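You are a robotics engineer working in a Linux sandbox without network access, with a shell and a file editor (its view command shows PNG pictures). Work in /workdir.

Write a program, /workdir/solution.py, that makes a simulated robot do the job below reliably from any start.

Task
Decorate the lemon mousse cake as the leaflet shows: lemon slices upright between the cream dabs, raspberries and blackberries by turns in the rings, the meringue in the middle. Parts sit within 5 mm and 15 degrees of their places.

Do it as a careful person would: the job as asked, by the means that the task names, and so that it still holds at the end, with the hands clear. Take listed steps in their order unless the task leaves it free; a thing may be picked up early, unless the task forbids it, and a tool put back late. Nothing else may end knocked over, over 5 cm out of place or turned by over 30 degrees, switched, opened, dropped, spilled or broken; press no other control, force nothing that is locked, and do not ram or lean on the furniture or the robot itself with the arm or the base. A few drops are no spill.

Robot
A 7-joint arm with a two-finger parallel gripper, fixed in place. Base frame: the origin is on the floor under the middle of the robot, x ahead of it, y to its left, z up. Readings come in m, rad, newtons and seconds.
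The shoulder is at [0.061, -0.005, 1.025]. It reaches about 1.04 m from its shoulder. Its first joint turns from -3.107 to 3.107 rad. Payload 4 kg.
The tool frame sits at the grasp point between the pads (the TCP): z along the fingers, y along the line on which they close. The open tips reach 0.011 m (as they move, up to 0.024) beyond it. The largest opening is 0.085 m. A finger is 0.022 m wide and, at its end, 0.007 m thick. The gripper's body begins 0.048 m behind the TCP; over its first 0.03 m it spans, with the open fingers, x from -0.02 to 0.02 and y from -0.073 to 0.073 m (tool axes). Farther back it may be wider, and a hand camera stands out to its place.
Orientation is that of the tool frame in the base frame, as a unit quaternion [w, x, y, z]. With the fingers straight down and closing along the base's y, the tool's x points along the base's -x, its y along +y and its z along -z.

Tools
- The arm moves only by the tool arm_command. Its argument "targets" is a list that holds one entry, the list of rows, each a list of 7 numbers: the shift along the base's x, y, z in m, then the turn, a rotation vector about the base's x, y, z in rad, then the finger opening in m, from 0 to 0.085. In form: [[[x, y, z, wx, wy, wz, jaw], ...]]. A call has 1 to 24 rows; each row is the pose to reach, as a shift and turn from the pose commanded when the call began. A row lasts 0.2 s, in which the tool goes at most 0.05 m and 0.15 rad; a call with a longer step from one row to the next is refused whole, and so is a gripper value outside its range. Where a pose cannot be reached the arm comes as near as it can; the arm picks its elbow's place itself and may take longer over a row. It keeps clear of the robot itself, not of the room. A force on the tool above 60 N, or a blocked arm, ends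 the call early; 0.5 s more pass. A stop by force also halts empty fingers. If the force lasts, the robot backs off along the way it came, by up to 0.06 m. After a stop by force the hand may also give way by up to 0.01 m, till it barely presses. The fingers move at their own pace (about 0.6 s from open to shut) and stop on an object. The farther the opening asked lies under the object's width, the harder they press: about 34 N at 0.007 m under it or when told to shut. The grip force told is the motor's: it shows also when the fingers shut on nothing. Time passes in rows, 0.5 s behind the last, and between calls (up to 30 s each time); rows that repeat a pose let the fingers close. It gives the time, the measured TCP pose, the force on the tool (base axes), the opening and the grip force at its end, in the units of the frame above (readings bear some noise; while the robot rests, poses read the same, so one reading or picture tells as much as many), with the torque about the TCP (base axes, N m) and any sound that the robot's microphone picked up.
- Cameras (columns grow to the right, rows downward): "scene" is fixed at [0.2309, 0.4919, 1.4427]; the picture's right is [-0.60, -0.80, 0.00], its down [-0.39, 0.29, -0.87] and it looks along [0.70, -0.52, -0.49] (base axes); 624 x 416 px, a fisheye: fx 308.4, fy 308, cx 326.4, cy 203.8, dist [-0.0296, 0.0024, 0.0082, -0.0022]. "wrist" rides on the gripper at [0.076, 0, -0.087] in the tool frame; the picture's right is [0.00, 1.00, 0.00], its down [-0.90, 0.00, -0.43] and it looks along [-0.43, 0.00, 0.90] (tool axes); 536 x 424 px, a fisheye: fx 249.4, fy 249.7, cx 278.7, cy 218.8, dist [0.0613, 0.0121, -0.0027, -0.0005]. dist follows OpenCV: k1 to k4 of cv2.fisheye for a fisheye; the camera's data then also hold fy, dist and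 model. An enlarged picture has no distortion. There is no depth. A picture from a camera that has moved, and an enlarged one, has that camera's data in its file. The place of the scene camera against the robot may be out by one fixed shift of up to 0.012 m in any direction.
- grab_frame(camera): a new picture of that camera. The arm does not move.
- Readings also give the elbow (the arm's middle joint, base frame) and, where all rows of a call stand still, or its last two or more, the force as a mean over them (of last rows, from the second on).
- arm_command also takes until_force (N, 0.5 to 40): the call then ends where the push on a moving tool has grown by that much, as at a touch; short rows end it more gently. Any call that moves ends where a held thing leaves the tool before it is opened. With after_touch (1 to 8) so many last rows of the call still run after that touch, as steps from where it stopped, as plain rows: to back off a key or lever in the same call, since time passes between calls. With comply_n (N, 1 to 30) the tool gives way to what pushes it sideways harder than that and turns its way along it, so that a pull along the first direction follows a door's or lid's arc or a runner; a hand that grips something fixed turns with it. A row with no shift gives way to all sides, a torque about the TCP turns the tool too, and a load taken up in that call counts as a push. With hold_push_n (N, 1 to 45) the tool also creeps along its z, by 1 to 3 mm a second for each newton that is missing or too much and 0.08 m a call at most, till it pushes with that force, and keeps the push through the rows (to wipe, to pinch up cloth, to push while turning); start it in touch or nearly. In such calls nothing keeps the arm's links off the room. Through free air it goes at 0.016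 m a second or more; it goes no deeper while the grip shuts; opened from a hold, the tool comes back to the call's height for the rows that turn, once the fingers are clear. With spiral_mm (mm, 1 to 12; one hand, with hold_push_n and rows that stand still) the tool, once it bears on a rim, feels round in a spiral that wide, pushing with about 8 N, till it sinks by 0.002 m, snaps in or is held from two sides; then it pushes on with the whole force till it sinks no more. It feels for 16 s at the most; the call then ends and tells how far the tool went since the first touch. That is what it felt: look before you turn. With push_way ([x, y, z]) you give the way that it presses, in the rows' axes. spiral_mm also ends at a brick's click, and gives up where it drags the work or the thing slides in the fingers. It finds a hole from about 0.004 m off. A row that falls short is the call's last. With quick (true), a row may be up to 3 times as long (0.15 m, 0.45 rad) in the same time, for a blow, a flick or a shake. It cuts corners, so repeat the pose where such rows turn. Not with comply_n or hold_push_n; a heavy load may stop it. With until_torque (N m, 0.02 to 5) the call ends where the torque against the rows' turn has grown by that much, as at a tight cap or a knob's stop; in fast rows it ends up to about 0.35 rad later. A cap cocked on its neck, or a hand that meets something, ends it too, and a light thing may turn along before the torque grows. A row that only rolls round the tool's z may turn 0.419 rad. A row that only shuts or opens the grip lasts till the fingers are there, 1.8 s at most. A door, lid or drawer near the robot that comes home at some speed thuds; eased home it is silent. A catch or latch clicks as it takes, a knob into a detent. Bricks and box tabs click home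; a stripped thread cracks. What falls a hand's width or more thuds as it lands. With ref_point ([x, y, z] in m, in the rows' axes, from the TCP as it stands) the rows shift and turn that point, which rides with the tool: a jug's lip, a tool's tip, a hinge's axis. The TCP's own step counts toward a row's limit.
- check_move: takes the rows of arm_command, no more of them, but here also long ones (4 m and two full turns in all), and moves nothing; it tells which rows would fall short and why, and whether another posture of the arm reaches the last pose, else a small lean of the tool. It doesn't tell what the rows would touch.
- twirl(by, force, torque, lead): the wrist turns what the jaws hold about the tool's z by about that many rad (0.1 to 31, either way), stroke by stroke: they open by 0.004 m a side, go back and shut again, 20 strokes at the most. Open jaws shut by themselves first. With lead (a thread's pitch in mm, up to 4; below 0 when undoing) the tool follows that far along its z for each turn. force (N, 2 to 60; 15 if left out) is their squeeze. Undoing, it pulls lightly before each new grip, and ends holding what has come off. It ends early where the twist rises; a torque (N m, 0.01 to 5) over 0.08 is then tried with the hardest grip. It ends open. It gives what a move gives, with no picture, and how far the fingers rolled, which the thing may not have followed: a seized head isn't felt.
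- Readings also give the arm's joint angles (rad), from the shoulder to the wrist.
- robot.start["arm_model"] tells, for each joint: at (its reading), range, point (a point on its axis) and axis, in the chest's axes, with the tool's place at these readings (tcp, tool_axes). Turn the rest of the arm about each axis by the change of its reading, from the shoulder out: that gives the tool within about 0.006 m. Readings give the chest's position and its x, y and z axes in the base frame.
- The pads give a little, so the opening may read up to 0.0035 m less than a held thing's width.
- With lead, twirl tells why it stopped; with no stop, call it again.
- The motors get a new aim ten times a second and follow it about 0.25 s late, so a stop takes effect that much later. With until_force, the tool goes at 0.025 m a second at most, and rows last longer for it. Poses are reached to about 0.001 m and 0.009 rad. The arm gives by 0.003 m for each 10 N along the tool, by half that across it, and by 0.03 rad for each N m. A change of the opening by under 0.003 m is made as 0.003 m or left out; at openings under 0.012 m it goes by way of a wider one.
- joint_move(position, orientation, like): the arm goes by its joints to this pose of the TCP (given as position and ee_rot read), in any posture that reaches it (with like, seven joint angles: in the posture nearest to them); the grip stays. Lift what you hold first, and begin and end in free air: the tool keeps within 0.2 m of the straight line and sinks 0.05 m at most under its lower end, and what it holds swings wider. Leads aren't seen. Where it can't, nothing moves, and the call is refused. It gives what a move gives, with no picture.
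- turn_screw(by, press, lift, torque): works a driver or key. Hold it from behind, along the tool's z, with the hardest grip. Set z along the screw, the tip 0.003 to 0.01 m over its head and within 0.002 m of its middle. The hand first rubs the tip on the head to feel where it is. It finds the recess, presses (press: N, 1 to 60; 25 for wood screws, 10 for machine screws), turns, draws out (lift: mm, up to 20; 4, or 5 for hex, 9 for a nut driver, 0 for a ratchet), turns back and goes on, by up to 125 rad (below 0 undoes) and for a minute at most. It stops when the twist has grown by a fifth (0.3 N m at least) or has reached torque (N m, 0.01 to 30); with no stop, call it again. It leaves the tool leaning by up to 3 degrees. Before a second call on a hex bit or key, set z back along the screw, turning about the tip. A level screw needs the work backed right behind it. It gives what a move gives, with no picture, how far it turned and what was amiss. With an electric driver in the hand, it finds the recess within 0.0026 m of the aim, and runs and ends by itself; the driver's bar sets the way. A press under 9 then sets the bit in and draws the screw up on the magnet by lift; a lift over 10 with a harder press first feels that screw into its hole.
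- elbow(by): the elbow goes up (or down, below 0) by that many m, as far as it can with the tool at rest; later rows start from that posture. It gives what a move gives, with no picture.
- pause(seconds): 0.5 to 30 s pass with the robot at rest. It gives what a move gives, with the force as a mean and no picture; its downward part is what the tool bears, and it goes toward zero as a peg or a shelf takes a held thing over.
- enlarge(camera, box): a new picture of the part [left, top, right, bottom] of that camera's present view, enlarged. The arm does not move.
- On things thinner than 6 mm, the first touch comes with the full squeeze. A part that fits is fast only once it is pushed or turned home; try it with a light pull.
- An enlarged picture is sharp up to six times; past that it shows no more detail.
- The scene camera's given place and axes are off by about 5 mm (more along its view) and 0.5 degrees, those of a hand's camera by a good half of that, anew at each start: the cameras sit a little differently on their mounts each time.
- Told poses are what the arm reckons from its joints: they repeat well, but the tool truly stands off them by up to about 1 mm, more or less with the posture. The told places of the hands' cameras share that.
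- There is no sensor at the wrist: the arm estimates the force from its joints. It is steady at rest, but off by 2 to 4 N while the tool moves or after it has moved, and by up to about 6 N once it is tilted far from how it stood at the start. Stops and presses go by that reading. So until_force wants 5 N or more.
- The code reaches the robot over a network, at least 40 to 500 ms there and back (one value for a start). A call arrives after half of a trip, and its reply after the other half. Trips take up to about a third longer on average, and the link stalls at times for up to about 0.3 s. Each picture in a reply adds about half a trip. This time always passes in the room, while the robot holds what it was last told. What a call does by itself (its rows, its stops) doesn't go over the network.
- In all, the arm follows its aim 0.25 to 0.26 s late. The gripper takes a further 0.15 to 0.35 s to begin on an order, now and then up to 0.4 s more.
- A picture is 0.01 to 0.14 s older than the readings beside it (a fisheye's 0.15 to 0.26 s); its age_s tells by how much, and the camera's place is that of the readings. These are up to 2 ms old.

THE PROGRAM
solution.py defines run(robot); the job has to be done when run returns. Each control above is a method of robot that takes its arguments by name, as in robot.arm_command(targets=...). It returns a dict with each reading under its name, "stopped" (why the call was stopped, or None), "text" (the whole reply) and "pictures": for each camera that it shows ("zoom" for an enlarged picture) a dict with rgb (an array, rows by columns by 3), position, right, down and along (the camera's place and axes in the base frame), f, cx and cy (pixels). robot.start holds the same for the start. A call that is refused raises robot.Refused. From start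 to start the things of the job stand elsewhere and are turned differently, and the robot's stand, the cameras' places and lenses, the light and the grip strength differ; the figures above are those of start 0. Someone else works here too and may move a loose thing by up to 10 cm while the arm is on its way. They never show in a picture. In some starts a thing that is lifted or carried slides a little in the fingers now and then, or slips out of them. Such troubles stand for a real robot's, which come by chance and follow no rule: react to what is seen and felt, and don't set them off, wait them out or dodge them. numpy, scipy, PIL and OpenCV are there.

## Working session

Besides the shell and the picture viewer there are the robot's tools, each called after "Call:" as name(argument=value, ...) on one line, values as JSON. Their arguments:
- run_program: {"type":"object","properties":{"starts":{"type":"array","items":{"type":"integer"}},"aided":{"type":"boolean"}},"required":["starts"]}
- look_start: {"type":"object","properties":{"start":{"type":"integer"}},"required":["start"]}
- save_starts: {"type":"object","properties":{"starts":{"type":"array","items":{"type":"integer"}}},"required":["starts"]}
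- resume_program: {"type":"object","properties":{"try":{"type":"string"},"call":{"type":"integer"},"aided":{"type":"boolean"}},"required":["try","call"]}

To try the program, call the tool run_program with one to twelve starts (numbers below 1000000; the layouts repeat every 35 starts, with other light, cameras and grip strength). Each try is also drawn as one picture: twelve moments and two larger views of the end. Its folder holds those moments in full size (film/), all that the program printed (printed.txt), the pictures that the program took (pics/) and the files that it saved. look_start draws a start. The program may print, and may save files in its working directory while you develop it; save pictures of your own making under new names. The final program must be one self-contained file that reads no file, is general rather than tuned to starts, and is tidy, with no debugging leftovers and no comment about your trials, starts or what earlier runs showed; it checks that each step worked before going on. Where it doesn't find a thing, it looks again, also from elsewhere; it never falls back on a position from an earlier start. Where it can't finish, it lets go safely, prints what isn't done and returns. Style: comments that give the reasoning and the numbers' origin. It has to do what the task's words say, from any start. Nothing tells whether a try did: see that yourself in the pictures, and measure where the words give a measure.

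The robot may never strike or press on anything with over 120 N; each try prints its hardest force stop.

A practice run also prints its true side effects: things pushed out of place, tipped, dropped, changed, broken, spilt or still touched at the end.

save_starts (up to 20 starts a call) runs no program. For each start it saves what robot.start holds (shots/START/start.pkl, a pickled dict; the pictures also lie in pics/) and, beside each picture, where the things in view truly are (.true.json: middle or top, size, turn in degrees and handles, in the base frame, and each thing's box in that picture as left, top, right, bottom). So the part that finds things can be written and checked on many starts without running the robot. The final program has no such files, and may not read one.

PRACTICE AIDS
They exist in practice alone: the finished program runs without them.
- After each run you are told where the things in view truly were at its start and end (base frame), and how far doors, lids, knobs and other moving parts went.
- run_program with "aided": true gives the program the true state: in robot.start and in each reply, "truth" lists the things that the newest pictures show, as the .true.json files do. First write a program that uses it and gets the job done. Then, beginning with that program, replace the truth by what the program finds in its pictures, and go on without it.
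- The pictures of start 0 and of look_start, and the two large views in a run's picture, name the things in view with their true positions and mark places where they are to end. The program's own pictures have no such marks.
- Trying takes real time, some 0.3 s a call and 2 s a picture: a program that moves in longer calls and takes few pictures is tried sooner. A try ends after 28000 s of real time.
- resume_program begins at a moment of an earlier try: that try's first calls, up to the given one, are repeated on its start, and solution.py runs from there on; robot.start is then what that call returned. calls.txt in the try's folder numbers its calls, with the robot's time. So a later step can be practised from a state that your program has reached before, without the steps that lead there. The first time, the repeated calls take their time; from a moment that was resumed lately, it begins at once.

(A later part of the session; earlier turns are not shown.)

```bash
cd /workdir/dev && wc -l src/*.py && cat build.sh && cat src/10_base.py src/20_arm.py
```

```text
   90 src/10_base.py
  201 src/20_arm.py
  126 src/30_view.py
   64 src/40_edges.py
  137 src/50_cake.py
  242 src/60_parts.py
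  181 src/65_faces.py
  355 src/70_table.py
  183 src/80_plan.py
  419 src/90_job.py
 1998 total
#!/bin/bash
# build.sh extra... : concatenates the sources, the extra files and the harness into solution.py
cd /workdir/dev; cat src/*.py "$@" harness.py > ../solution.py; python -c "import ast;ast.parse(open('/workdir/solution.py').read())"
from contextlib import suppress
from dataclasses import dataclass
from functools import cached_property, lru_cache
from itertools import product

import cv2
import numpy as np
from scipy import ndimage
from scipy.spatial.transform import Rotation

UP = np.array([0.0, 0.0, 1.0])


class Trouble(Exception):
    """A step did not go as planned; the job looks again and tries anew."""


def cheapest(options):
    """Of (cost, thing) pairs the cheapest."""
    return min(options, key=lambda option: option[0], default=(np.inf, None))


def unit(v):
    return v / np.linalg.norm(v, axis=-1, keepdims=True)


def wrap(angle):
    return (angle + np.pi) % (2 * np.pi) - np.pi


def level(angle):
    """The level unit vector(s) with this heading."""
    return np.stack([np.cos(angle), np.sin(angle), np.zeros_like(angle, float)], -1)


def heading(v):
    return np.arctan2(v[..., 1], v[..., 0])


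def gap(a, b):
    """The distance of two points as seen from above."""
    return np.linalg.norm((a - b)[..., :2], axis=-1)


def angle_between(a, b):
    return np.arccos(np.clip(a @ b, -1, 1))


def turn(rotvec):
    return Rotation.from_rotvec(rotvec).as_matrix()


def rotvec(matrix):
    return Rotation.from_matrix(matrix).as_rotvec()


def around(count):
    return np.arange(count) * 2 * np.pi / count


def tool_axes(psi, pitch=0.0):
    """Fingers down, camera towards heading psi; pitch swings the tips towards the camera."""
    ahead = level(psi)
    x = np.cos(pitch) * ahead + np.sin(pitch) * UP
    z = np.sin(pitch) * ahead - np.cos(pitch) * UP
    return np.column_stack([x, np.cross(z, x), z])


@dataclass
class Pose:
    p: np.ndarray
    R: np.ndarray

    def __call__(self, points):
        return points @ self.R.T + self.p

    def __mul__(self, other):
        return Pose(self(other.p), self.R @ other.R)

    def inverse(self):
        return Pose(-self.R.T @ self.p, self.R.T)

    def shifted(self, by):
        return Pose(self.p + by, self.R)

    def nudged(self, step):
        """Shifted by step[:3] and turned about its own origin by step[3:]."""
        return Pose(self.p + step[:3], turn(step[3:]) @ self.R)


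# ------------------------------------------------------------------ hand and arm

OPEN = 0.085


def tip_depth(opening):
    """How far the tips reach beyond the TCP: 11 mm open, 24 mm shut, on a 57.5 mm link's arc."""
    return np.sqrt(0.0575 ** 2 - (opening / 2 - 0.0057) ** 2) - 0.033


def box_points(low, high, spacing):
    """Points all over the faces of a box."""
    ticks = [np.linspace(a, b, 2 + int(abs(b - a) / spacing)) for a, b in zip(low, high)]
    grid = np.stack(np.meshgrid(*ticks), -1).reshape(-1, 3)
    return grid[(np.isclose(grid, low) | np.isclose(grid, high)).any(1)]


def finger_boxes(opening):
    """The fingers as boxes (low corner, high corner, point spacing) in the tool frame.

    They follow the robot's description and the hand camera's picture.
    """
    tip, half = tip_depth(opening), opening / 2
    sizes = [(0.011, half + 0.0075, tip - 0.038, tip, 0.005),  # the pad and what backs it
             (0.011, half + 0.014, tip - 0.038, tip - 0.005, 0.007),
             (0.015, half + 0.031, tip - 0.066, tip - 0.033, 0.011)]
    # The outer link, some 14 mm thick, runs from the finger to a crank that turns as it shuts.
    crank = 0.575 - np.arcsin((half - 0.0057) / 0.0575)
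    for y, z in np.linspace([half + 0.0257, tip - 0.051],
                            [0.0306 + 0.0317 * np.cos(crank), 0.0317 * np.sin(crank) - 0.0835], 5):
        sizes.append((0.021, y + 0.008, z - 0.016, z + 0.008, 0.014))
    boxes = [((-x, half, low), (x, outer, high), spacing) for x, outer, low, high, spacing in sizes]
    return boxes + [(np.multiply(low, [1, -1, 1]), np.multiply(high, [1, -1, 1]), spacing)
                    for low, high, spacing in boxes]


# The rest of the hand is given about 5 mm more than it has.
BULK = [((-0.023, -0.045, -0.100), (0.023, 0.045, -0.045), 0.015),   # knuckles
        ((-0.033, -0.040, -0.100), (0.033, 0.040, -0.070), 0.020),   # palm
        ((-0.047, -0.047, -0.330), (0.047, 0.047, -0.090), 0.030),   # body, wrist
        ((-0.058, -0.021, -0.129), (-0.033, 0.021, -0.081), 0.020),  # plug
        ((0.058, -0.022, -0.122), (0.103, 0.022, -0.076), 0.015),    # camera
        ((0.035, -0.049, -0.179), (0.082, 0.049, -0.136), 0.020)]    # its mount


@lru_cache
def hand_points(*openings):
    """Points all over the hand, with the fingers at each of these openings."""
    return np.vstack([box_points(*box) for box in sum(map(finger_boxes, openings), BULK)])


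class Arm:
    """Moves the tool and knows where the arm reaches."""

    def __init__(self, robot):
        self.robot = robot
        self.read(robot.start)
        self.aim, self.opening = self.pose, min(self.width, OPEN)
        model = robot.start["arm_model"]
        joints = np.array(model["point"])
        self.shoulder = joints[1] + robot.start["chest position"]
        self.upper_arm = np.linalg.norm(joints[3] - joints[1])
        self.forearm = np.linalg.norm(joints[5] - joints[3])
        self.hand = np.linalg.norm(model["tcp"] - joints[5])
        # 8 mm short of the stretched arm leaves the elbow bent by 0.3 rad.
        self.reach = self.upper_arm + self.forearm - 0.008

    def read(self, reply):
        w, x, y, z = reply["ee_rot"]
        self.pose = Pose(np.array(reply["position"], float),
                         Rotation.from_quat([x, y, z, w]).as_matrix())
        self.width, self.squeeze = reply["grip_width"], reply["grip_force"]
        self.push = reply.get("mean force", reply["contact_force"])[2]
        self.angles = reply["joint angles"]

    def wrist(self, pose):
        """The wrist's place as seen from the shoulder."""
        return pose.p - self.hand * pose.R[:, 2] - self.shoulder

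    def joints(self, pose):
        """Elbow bend and the three wrist angles, with the elbow straight above the arm's line."""
        a, b, wrist = self.upper_arm, self.forearm, self.wrist(pose)
        elbow = np.arccos(np.clip((wrist @ wrist - a * a - b * b) / (2 * a * b), -1, 1))
        slope = (np.arctan2(np.hypot(*wrist[:2]), wrist[2]) + elbow
                 - np.arctan2(b * np.sin(elbow), a + b * np.cos(elbow)))
        out = level(heading(wrist))
        forearm = np.sin(slope) * out + np.cos(slope) * UP
        x, y, z = pose.R.T
        hinge = unit(np.cross(forearm, z) + 1e-9)
        return (elbow, angle_between(hinge, np.cross(UP, out)), angle_between(forearm, z),
                np.arctan2(x @ hinge, -y @ hinge))

    def strain(self, pose):
        """0 for an easy posture, growing towards the joints' ends, infinite if out of reach.

        The bounds keep 0.15 to 0.35 rad from the ends in arm_model and from the straight wrist.
        """
        if np.linalg.norm(self.wrist(pose)) > self.reach:
            return np.inf
        elbow, twist, bend, roll = self.joints(pose)
        if elbow > 2.35 or twist > 1.6 or not 0.35 < bend < 1.88 or abs(roll) > 2.7:
            return np.inf
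        return (max(0, 0.6 - elbow) + max(0, 0.7 - bend) + max(0, bend - 1.65)
                + max(0, abs(roll) - 2.0) + 0.05 * abs(roll))

    def lean_and_heading(self, pose, roll):
        """Splits a tool's turn into a lean and a heading, unwound as the last joint is."""
        across = np.cross(-UP, pose.R[:, 2])
        lean = across * angle_between(-UP, pose.R[:, 2]) / max(np.linalg.norm(across), 1e-9)
        near = heading(self.wrist(pose)) + roll
        return np.r_[lean, near + wrap(heading(turn(-lean) @ pose.R[:, 0]) - near)]

    def path(self, goal, height=None, step=0.04):
        """Poses one row apart up to goal: straight, or by way of that height of the TCP."""
        start = self.lean_and_heading(self.aim, self.angles[6])
        end = self.lean_and_heading(goal, self.joints(goal)[3])
        corners = [np.r_[self.aim.p, start], np.r_[goal.p, end]]
        if height is not None:
            corners[1:1] = [np.r_[c[:2], max(c[2], height), c[3:]] for c in corners]
        poses = []
        for a, b in zip(corners, corners[1:]):
            rows = max(np.linalg.norm((b - a)[:3]) / step, np.linalg.norm((b - a)[3:]) / 0.12)
            for c in np.linspace(a, b, int(np.ceil(rows)) + 1)[1:]:
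                poses.append(self.drawn_in(Pose(c[:3], turn(c[3:6]) @ tool_axes(c[6]))))
        return poses[:-1] + [goal]

    def drawn_in(self, pose):
        """The pose, drawn level towards the shoulder as far as the arm's length demands."""
        wrist = self.wrist(pose)
        excess = np.hypot(*wrist[:2]) - np.sqrt(max(self.reach ** 2 - wrist[2] ** 2, 0))
        return pose.shifted(-max(excess, 0) * level(heading(wrist)))

    def command(self, poses, **options):
        """One call. Its rows count from the pose last commanded, which self.aim keeps track of."""
        rows = [[*(pose.p - self.aim.p), *rotvec(pose.R @ self.aim.R.T), self.opening]
                for pose in poses]
        try:
            reply = self.robot.arm_command(targets=[np.array(rows).tolist()], **options)
        except self.robot.Refused as refusal:
            raise Trouble(f"a move was refused: {refusal}")
        self.read(reply)
        miss = np.r_[self.pose.p - poses[-1].p, rotvec(self.pose.R @ poses[-1].R.T)]
        if reply["stopped"] or np.linalg.norm(miss[:3]) > 0.005 or np.linalg.norm(miss[3:]) > 0.05:
            self.aim = self.pose
            raise Trouble(f"a move ended early: {reply['stopped'] or 'out of reach'}")
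        # The arm stops some 0.3 mm off at random; only what persists is worth correcting.
        self.aim = poses[-1].nudged(0.25 * miss)

    def follow(self, poses, opening=None):
        """Runs through the poses and lets the arm settle for two rows at the last."""
        if opening is not None:
            self.opening = opening
        for first in range(0, len(poses), 22):
            batch = poses[first:first + 22]
            self.command(batch + batch[-1:] * 2)

    def move(self, goal, step=0.04, opening=None):
        self.follow(self.path(goal, step=step), opening)

    def lower(self, goal):
        """A short move among things, which ends at a touch. 8 N is twice the force's error."""
        self.command(self.path(goal, step=0.015) + [goal] * 2, until_force=8)

    def untangle(self):
        """Near the base the shoulder may turn round backwards, and its joint soon meets its end.

        Then the arm rises and changes to the posture that the reach above is reckoned for.
        Tells whether it has moved.
        """
        way = heading(self.wrist(self.pose))
        if self.angles[1] > 0 or abs(wrap(self.angles[0] - way)) < 1.5:
            return False
        height = max(self.shoulder[2] + 0.05, self.aim.p[2])
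        with suppress(Trouble):  # at a joint's end it still rises, if not quite straight
            self.move(Pose(np.r_[self.aim.p[:2], height], self.aim.R))
        goal = Pose(0.53 * level(way) + height * UP, tool_axes(way))
        elbow, _, bend, roll = self.joints(goal)
        x, y, z, w = Rotation.from_matrix(goal.R).as_quat().tolist()
        if self.pose.p[2] > self.shoulder[2] - 0.05:  # joint_move may sink by 0.05 m
            with suppress(self.robot.Refused):
                self.read(self.robot.joint_move(
                    position=goal.p.tolist(), orientation=[w, x, y, z],
                    like=[float(angle) for angle in (way, 0.4, 0, elbow, 0, bend, roll)]))
                self.aim = self.pose
        say('UNTANGLE', np.array(self.angles))  #DBG
        return True

    def jaws(self, opening):
        self.opening = opening
        self.command([self.aim])

    def squeezes(self, count):
        """Fresh readings of the grip force: up to 0.2 N if empty, else good to about 0.35 N."""
        for _ in range(count):
            self.read(self.robot.pause(seconds=0.5))
            yield self.squeeze

    def feels_something(self):
        return self.squeeze > 0.35 or any(squeeze > 0.35 for squeeze in self.squeezes(8))
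```

```bash
cd /workdir/dev && cat src/90_job.py
```

```text
# ------------------------------------------------------------------ the job

class Job:
    """Looks, takes one part a step nearer to its place, looks again; and so on till all is done."""

    def __init__(self, robot):
        self.arm = Arm(robot)
        self.camera = Camera(robot, self.arm)
        # A fit to a picture that shows something unforeseen may fail in numpy or OpenCV, too.
        self.mishaps = (Trouble, robot.Refused, ValueError, cv2.error)
        self.world = self.planner = None
        self.overview = None  # the last picture of the whole table
        self.held = None      # the part in the fingers, in the tool frame
        self.missing = None   # the kind of a part that has just gone astray
        self.leads = []       # guesses at where such a part may lie
        self.failed = []      # the guesses at which an attempt has come to nothing
        self.latest = self.arm.shoulder  # where a part was last taken or set aside

    def travel(self, goal, opening=None):
        if opening is not None and not self.held:
            self.arm.opening = opening
        self.arm.follow(self.planner.route(goal, self.held))
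        if self.arm.untangle():
            self.arm.follow(self.planner.route(goal, self.held))

    def look_from(self, target, eyes, **options):
        self.travel(self.planner.viewpoint(target, eyes, **options))

    def inward(self, point):
        return level(heading(self.arm.shoulder - point))

    # Looking

    def find_cake(self):
        """Looks round from above, beginning ahead and to the left, where the scene camera is."""
        self.arm.untangle()
        height = self.arm.shoulder[2] + 0.08
        for way in (0.6, 0.2, 1.0, -0.2, 1.4):
            goal = Pose(0.5 * level(way) + height * UP, tool_axes(way, 0.3))
            self.arm.follow(self.arm.path(goal, height), OPEN)
            cake = find_cake(self.camera.frame())
            if cake is not None:
                return cake
        raise Trouble("the cake is nowhere to be seen")

    def get_bearings(self):
        """Finds the cake, measures the camera's mount on it, and looks what stands round it."""
        self.world = World(self.find_cake(), self.arm.shoulder)
        self.planner = Planner(self.arm, self.camera, self.world)
        middle, views = self.world.cake.p, []
        for swing in (1.4, -1.4):
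            aside = 0.03 * level(heading(-self.inward(middle)) + swing)
            self.look_from(middle, [(0, middle + aside + 0.24 * UP)], swings=[swing], back=0.4)
            _Rec.tag = 'cake'  #DBG
            views.append(self.camera.zoom(middle, 0.13))
        _Rec.tag = 'tips'  #DBG
        fingers = self.camera.zoom(self.arm.pose(np.array([0.005, 0, 0.005])), 0.06)
        first, second = (find_cake(view) for view in views)
        # The told mount puts the two up to 15 mm apart; more means that the cake has been moved.
        if first is None or second is None or gap(first.p, second.p) > 0.02:
            raise Trouble("the cake is not where it was")
        cake = calibrate(self.camera, first, views, fingers)
        checks = [fit_cake(view, cake) for view in views]
        if any(check is None or gap(check.p, cake.p) > 0.001 for check in checks):
            raise Trouble("the camera's mount could not be measured")
        # The ring nearest to the robot gets a raspberry, as the front one does on the leaflet.
        sixths = round((heading(self.inward(cake.p)) - heading(cake.R[:, 0])) / (np.pi / 3) - 0.5)
        self.world.cake = Pose(cake.p, turn(sixths * np.pi / 3 * UP) @ cake.R)
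        say('cake', cake.p, 'mount', (self.camera.mount.p - self.camera.told_mount.p) * 1e3, 'white', self.camera.white)  #DBG
        self.look_from(cake.p, [(0, cake.p + 0.36 * UP)], back=0.45)
        _Rec.tag = 'leaflet'  #DBG
        self.world.read_table(self.camera.frame())

    def survey(self, aside=0.0):
        """Maps the table from above the cake, or from that far to one side of it."""
        world = self.world
        inward = self.inward(world.cake.p)
        over = world.cake.p + aside * np.cross(UP, inward)
        self.look_from(over, [(10 * by, over + by * inward + (0.32 if aside else 0.40) * UP)
                              for by in (0.06, 0.12, 0.18)], back=0.08)
        _Rec.tag = 'survey'  #DBG
        view = self.camera.frame()
        if not world.track_cake(view):
            raise Trouble("the cake is not to be made out")
        world.read_table(view)
        say('survey', world.cake.p, [sum(p.kind is k for p in world.loose) for k in (MERINGUE, SLICE, RASPBERRY, BLACKBERRY)], 'strays', len(world.strays), 'placed', len(world.placed), 'board', bool(world.board), 'rack', bool(world.rack), 'leaflet', bool(world.leaflet))  #DBG
        if not aside:
            if self.missing and self.overview:
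                self.leads += world.changes(self.overview, view, self.missing)
                say('leads', [(np.round(p.middle, 3), err(p)) for p in self.leads])  #DBG
            self.overview = view

    def from_above(self, middle):
        """Two close views of a point, 0.11 m apart."""
        inward = self.inward(middle)
        self.look_from(middle, [(3 * by, middle + by * inward + 0.26 * UP)
                                for by in (0.02, 0.06, 0.10, 0.14)])
        _Rec.tag = 'A ' + _Rec.kind  #DBG
        first = self.camera.zoom(middle, 0.075)
        self.look_from(middle, [(-0.2 * way @ inward, first.eye.p + 0.11 * way)
                                for way in level(around(12))])
        _Rec.tag = 'B ' + _Rec.kind  #DBG
        return [first, self.camera.zoom(middle, 0.075)]

    def from_the_sides(self, middle, radius, ways):
        """Two views at 32 degrees to the plumb line, from two of the (cost, level way) pairs."""
        views = []
        for _ in range(2):
            self.look_from(middle, [(cost, middle + 0.135 * way + 0.215 * UP) for cost, way in ways],
                           swings=np.arange(-2.4, 2.5, 0.3), back=0.35)
            _Rec.tag = 'side ' + _Rec.kind  #DBG
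            views.append(self.camera.zoom(middle, radius))
            taken = level(heading(views[0].eye.p - middle))
            # A third of a turn on is best: no face is edge-on to both, and depths come out well.
            ways = [(cost + abs(way @ taken + 0.5), way) for cost, way in ways if way @ taken < 0.6]
        return views

    def examine(self, guess):
        """Measures a part and what lies next to it from close by, and returns it."""
        world, kind, middle = self.world, guess.kind, guess.middle
        _Rec.kind = kind.name  #DBG
        ways = level(around(12) + heading(guess.pose.R[:, 0]))
        if kind is SLICE:
            # From 30 degrees to either side of a face's normal, both views show it well.
            views = self.from_the_sides(middle, 0.065, [
                (4 * abs(abs(way @ guess.pose.R[:, 1]) - 0.87), way) for way in ways])
        elif kind is MERINGUE and world.on_cake(guess):  # from above, glare may mimic it
            views = self.from_the_sides(middle, 0.065, [(0, way) for way in ways])
        else:
            views = self.from_above(middle)
        # Measuring the cake in the same views cancels much of their errors.
        if world.on_cake(guess) and not any(map(world.track_cake, views)):
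            raise Trouble("the cake has been moved")
        world.forget(guess, ROUGH)
        if kind is SLICE:
            near = [part for part in world.decoration
                    if part.kind is SLICE and gap(part.middle, middle) < 0.08]
            found = world.slices(views, middle, 0.045, [guess] + near)
        else:
            found = []
            for other in [guess] + world.loose:
                if other.kind is not SLICE and gap(other.middle, middle) < 0.055:
                    with suppress(Trouble):
                        found.append(world.locate(other, views))
        found = [part for part in found if not world.is_placed(part)]
        world.note(found)
        _, part = cheapest((gap(part.middle, middle), part) for part in found if part.kind is kind)
        if part is None:
            raise Trouble(f"the {kind.name} is not where it seemed")
        return part

    def inspect(self):
        """Looks the whole cake over. What does not clearly sit at its place counts as a stray."""
        world = self.world
        _Rec.kind = 'cake'  #DBG
        views = self.from_the_sides(world.cake.p, 0.11, [
            (0, way) for way in level(around(6) + heading(world.cake.R[:, 0]))])
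        if not all(world.track_cake(view) for view in views):
            raise Trouble("the cake has been moved")
        goals = world.decoration
        found = world.slices(views, world.cake.p, CAKE_RADIUS,
                             [goal for goal in goals if goal.kind is SLICE])
        for goal in goals:
            if goal.kind is not SLICE:
                with suppress(Trouble):
                    found.append(world.locate(goal, views))
        for place, goal in zip(world.placed[:], goals):
            if not any(sits(part, goal) for part in found):
                say('DOUBT', place.kind.name, PLACES.index(place), err(goal))  #DBG
                world.placed.remove(place)
                world.strays.append(goal)
        world.note([part for part in found if part.kind is SLICE])

    def likeliest(self, kind):
        """The most promising guess at a part of this kind, and its cost; each failure adds 1."""
        world = self.world
        # If all else fails: from above, a slice next to the cake does not stand out from it.
        beside = [Part(SLICE, Pose(world.cake.p + 0.125 * level(way) - CAKE_HEIGHT * UP,
                                   turn((way + QUARTER) * UP))) for way in around(12)]
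        # What lies astray on the cake comes first, as it may be in the way.
        ranks = ((-2, filter(world.on_cake, world.strays + world.loose)), (0, world.strays),
                 (0.3, world.loose), (1.5, self.leads + self.failed), (4, beside))
        return cheapest((rank + sum(apart(part, other) < 0.02 for other in self.failed)
                         + 0.2 * gap(part.middle, self.latest), part)
                        for rank, parts in ranks for part in parts if part.kind is kind)

    def choose(self, kind):
        """The part to go for next. If none is promising, it first looks from the sides."""
        best = self.likeliest(kind)
        for aside in (0.2, -0.2):
            if best[0] > 2:
                with suppress(Trouble):
                    self.survey(aside)
                best = cheapest([best, self.likeliest(kind)])
        if best[1] is None:
            raise Trouble(f"no {kind.name} is to be seen")
        say('choose', best[0], best[1].middle)  #DBG
        return best[1]

    # Handling

    def close_on(self, grip):
        """Closes the fingers just so far that the part is felt.

        The fingers stop up to 1 mm off the opening asked, and a berry bursts if they are asked
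        to go 1 mm further than it lets them. So each try begins clear of the part.
        """
        for press in grip.presses:
            if abs(self.arm.opening - grip.near) > 0.001:
                self.arm.jaws(grip.near)
            self.arm.jaws(grip.width - press)
            felt = [self.arm.squeeze, *self.arm.squeezes(3)]
            say('close', grip.width - press, self.arm.width, felt)  #DBG
            if np.mean(felt) > 0.5:
                return
        raise Trouble("the fingers found nothing")

    def look_again(self, part):
        """The part as it shows from just over it: someone may have moved it."""
        kind = part.kind
        if kind is SLICE and gap(part.middle, self.world.cake.p) < PLATE_RADIUS + 0.05:
            return part  # its patch of yellow runs into the cake's
        _Rec.tag = 'hover ' + kind.name  #DBG
        view = self.camera.zoom(part.middle, 0.05)
        planes = self.world.outline([view], part, 0.004)
        off = np.abs(plane_offsets(planes, part)[1])
        say('hover', len(planes), np.median(off) * 1e3 if len(off) else None, err(part))  #DBG
        if len(planes) < 6 or np.median(off) > 0.002:
            raise Trouble(f"the {kind.name} has been moved")
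        # This near, a round part's edges halve the error. A slice's face has told it better.
        if part.upright and kind is not SLICE and not self.world.on_cake(part):
            for reach in (0.003, 0.0015):
                part, _ = fit_planes(edge_planes(view, part, reach), part, [0.002, 0.002, 0], [0] * 3)
        say('refit', err(part))  #DBG
        return part

    def pick(self, part, hand, grip):
        """Takes the part with this pose of the hand and lifts it."""
        arm = self.arm
        self.travel(backed_off(hand, HOVER), grip.wide)
        seen = self.look_again(part)
        hand = hand.shifted(seen.pose.p - part.pose.p)
        arm.lower(hand)
        self.world.forget(part)
        self.latest = part.middle
        # Closing brings the part into the middle between the pads.
        pose = arm.pose.inverse() * seen.pose
        self.held = Part(part.kind, pose.shifted([0, -pose(grip.waist * UP)[1], 0]), grip)
        self.close_on(grip)
        say('closed', err(self.held.moved(arm.pose)))  #DBG
        arm.move(backed_off(hand, HOVER), step=0.015)
        self.check_hold()
        say('lifted', err(self.held.moved(arm.pose)))  #DBG

    def check_hold(self):
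        if not self.arm.feels_something():
            raise Trouble(f"the {self.held.kind.name} is no longer in the fingers")

    def let_go(self, hand, part):
        """Lowers the held part till it touches, or at most to this pose, and lets it go.

        It may have slid down in the fingers. The arm's push grows by 3 N for each mm, its
        reading wanders by 1 N, and the cake dents from 7 N: so 1 mm steps, and a stop at 2.5 N.
        """
        arm, pushes = self.arm, []
        for height in np.arange(9, -1, -1) * 0.001:
            arm.move(backed_off(hand, height), step=0.015)
            pushes.append(arm.push)
            if arm.push - np.median(pushes) > 2.5:
                break
        say('pushes', np.round(pushes, 1), err(self.held.moved(arm.pose)))  #DBG
        grip, self.held = self.held.grip, None
        self.world.strays.append(part)
        arm.jaws(grip.free)
        arm.move(backed_off(hand, HOVER), step=0.015)

    def put(self, place):
        """Brings the held part to its place, with a fresh look at the cake twice on the way."""
        world, arm = self.world, self.arm
        _, hand = self.planner.onto_cake(self.held, place, world.blocks())
        if hand is None:
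            return self.put_aside()
        self.planner.detours = 0
        goal = world.cake.inverse() * hand
        say('put', PLACES.index(place), 'heading', np.degrees(wrap(heading(hand.R[:, 0]) - heading(hand.p))))  #DBG
        self.travel(backed_off(hand, HOVER))
        for height in (0.012, 0):
            before = world.cake
            _Rec.tag = 'over%d ' % (height * 1e3) + place.kind.name  #DBG
            if not world.track_cake(self.camera.frame()) or gap(world.cake.p, before.p) > 0.005:
                raise Trouble("the cake has been moved")
            self.check_hold()
            say('over', (world.cake.p - before.p) * 1e3, fit_cake.quality, err(self.held.moved(arm.pose)))  #DBG
            hand = world.cake * goal
            if height:
                arm.lower(backed_off(hand, height))
        part = place.moved(world.cake)
        self.let_go(hand, part)
        with suppress(Trouble):
            self.examine(part)
        if place not in world.placed:
            self.missing = part.kind
            self.failed.append(part)
            raise Trouble(f"the {part.kind.name} is not seen to sit right")

    def put_aside(self):
        """Sets the held part down on bare table."""
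        planner, blocks = self.planner, self.world.blocks()
        _, hand = planner.onto_table(self.held, planner.sites(self.arm.pose.p, blocks), blocks)
        if hand is None:
            raise Trouble("there is no room on the table")
        planner.detours += 1
        part = self.held.moved(hand)
        self.latest = part.middle
        say('aside', part.pose.p, 'tilt', np.degrees(part.tilt))  #DBG
        self.travel(backed_off(hand, HOVER))
        self.check_hold()
        self.arm.lower(backed_off(hand, 0.012))
        self.let_go(hand, part.moved(Pose((self.world.table - part.points[:, 2].min()) * UP, np.eye(3))))

    def get_clear(self):
        """Finds out whether a part is still held, and lifts the hand clear."""
        arm = self.arm
        if self.held and not arm.feels_something():
            self.camera.frame(); say('LOST', [(t['centre'], t['tilt']) for t in _Rec.truth or () if self.held.kind.name in t['name'] and 'rack' not in t['name']], self.arm.pose.p)  #DBG
            lost, self.held = self.held, None
            self.missing = lost.kind
            arm.jaws(lost.grip.free)
        if self.planner.room(arm.pose, self.world.blocks()) < 0.02:
            with suppress(Trouble):
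                arm.move(backed_off(arm.aim, HOVER), step=0.015)
        arm.untangle()

    # The order of things

    def open_places(self, kind):
        return [place for place in PLACES if place.kind is kind and place not in self.world.placed]

    def place_for(self, kind, near=None):
        """The open place nearest to a point, or else the farthest out, while there is most room."""
        def distance(place):
            middle = self.world.cake(place.middle)
            return -gap(middle, self.arm.shoulder) if near is None else gap(middle, near)

        return min(self.open_places(kind), key=distance)

    def step(self, kind):
        """One attempt to bring a part of this kind nearer to a place."""
        world = self.world
        self.survey()
        if self.held:
            return self.put(self.place_for(self.held.kind))
        if self.missing is SLICE:  # from above it does not show on the glaze
            self.inspect()
        self.missing = None
        guess = self.choose(kind)
        self.failed.append(guess)
        part = self.examine(guess)
        if not world.is_placed(part) and self.open_places(kind):
            place = self.place_for(kind, part.middle if world.on_cake(part) else None)
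            world.forget(part)  # it is not in its own way
            try:
                hand, grip, direct = self.planner.grasp(part, place)
            finally:
                (world.strays if world.on_cake(part) else world.loose).append(part)
            self.pick(part, hand, grip)
            self.failed.pop()
            self.put(place) if direct else self.put_aside()

    def persist(self, action, done, tries):
        """Repeats an action till it is done, or till it has come to nothing so often in a row."""
        troubles = 0
        for _ in range(3 * tries):
            if done() or troubles >= tries:
                break
            try:
                if self.planner:
                    self.planner.troubles = troubles
                    self.get_clear()
                say('---', troubles)  #DBG
                action()
                troubles = 0
            except self.mishaps as mishap:
                say('TROUBLE', mishap if isinstance(mishap, Trouble) else _tb.format_exc(), 'at', self.arm.pose.p, _Rec.tag)  #DBG
                troubles += 1

    def attempt(self, action, tries):
        """Tells whether the action has run through in one of so many tries."""
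        results = []
        self.persist(lambda: results.append(action()), lambda: results, tries)
        return bool(results)

    def run(self):
        if not self.attempt(self.get_bearings, 4):
            return print("Not done: the cake was not found, and nothing has been touched.")
        for last in (False, False, True):
            for kind in (MERINGUE, SLICE, RASPBERRY, BLACKBERRY):
                self.persist(lambda: self.step(kind), lambda: not self.open_places(kind), 10)
                self.attempt(self.empty_hand, 3)
            # Placing one part may have disturbed another.
            if last or (self.attempt(self.final_look, 3) and len(self.world.placed) == len(PLACES)):
                break
        self.attempt(self.survey, 3)  # this leaves the hand high above the table
        for place in PLACES:
            if place not in self.world.placed:
                print(f"Not done: a {place.kind.name} is missing from its place.")
        report(self)  #DBG

    def empty_hand(self):
        if self.held:
            self.put_aside()

    def final_look(self):
        self.survey()
        self.inspect()


def run(robot):
    Job(robot).run()
```

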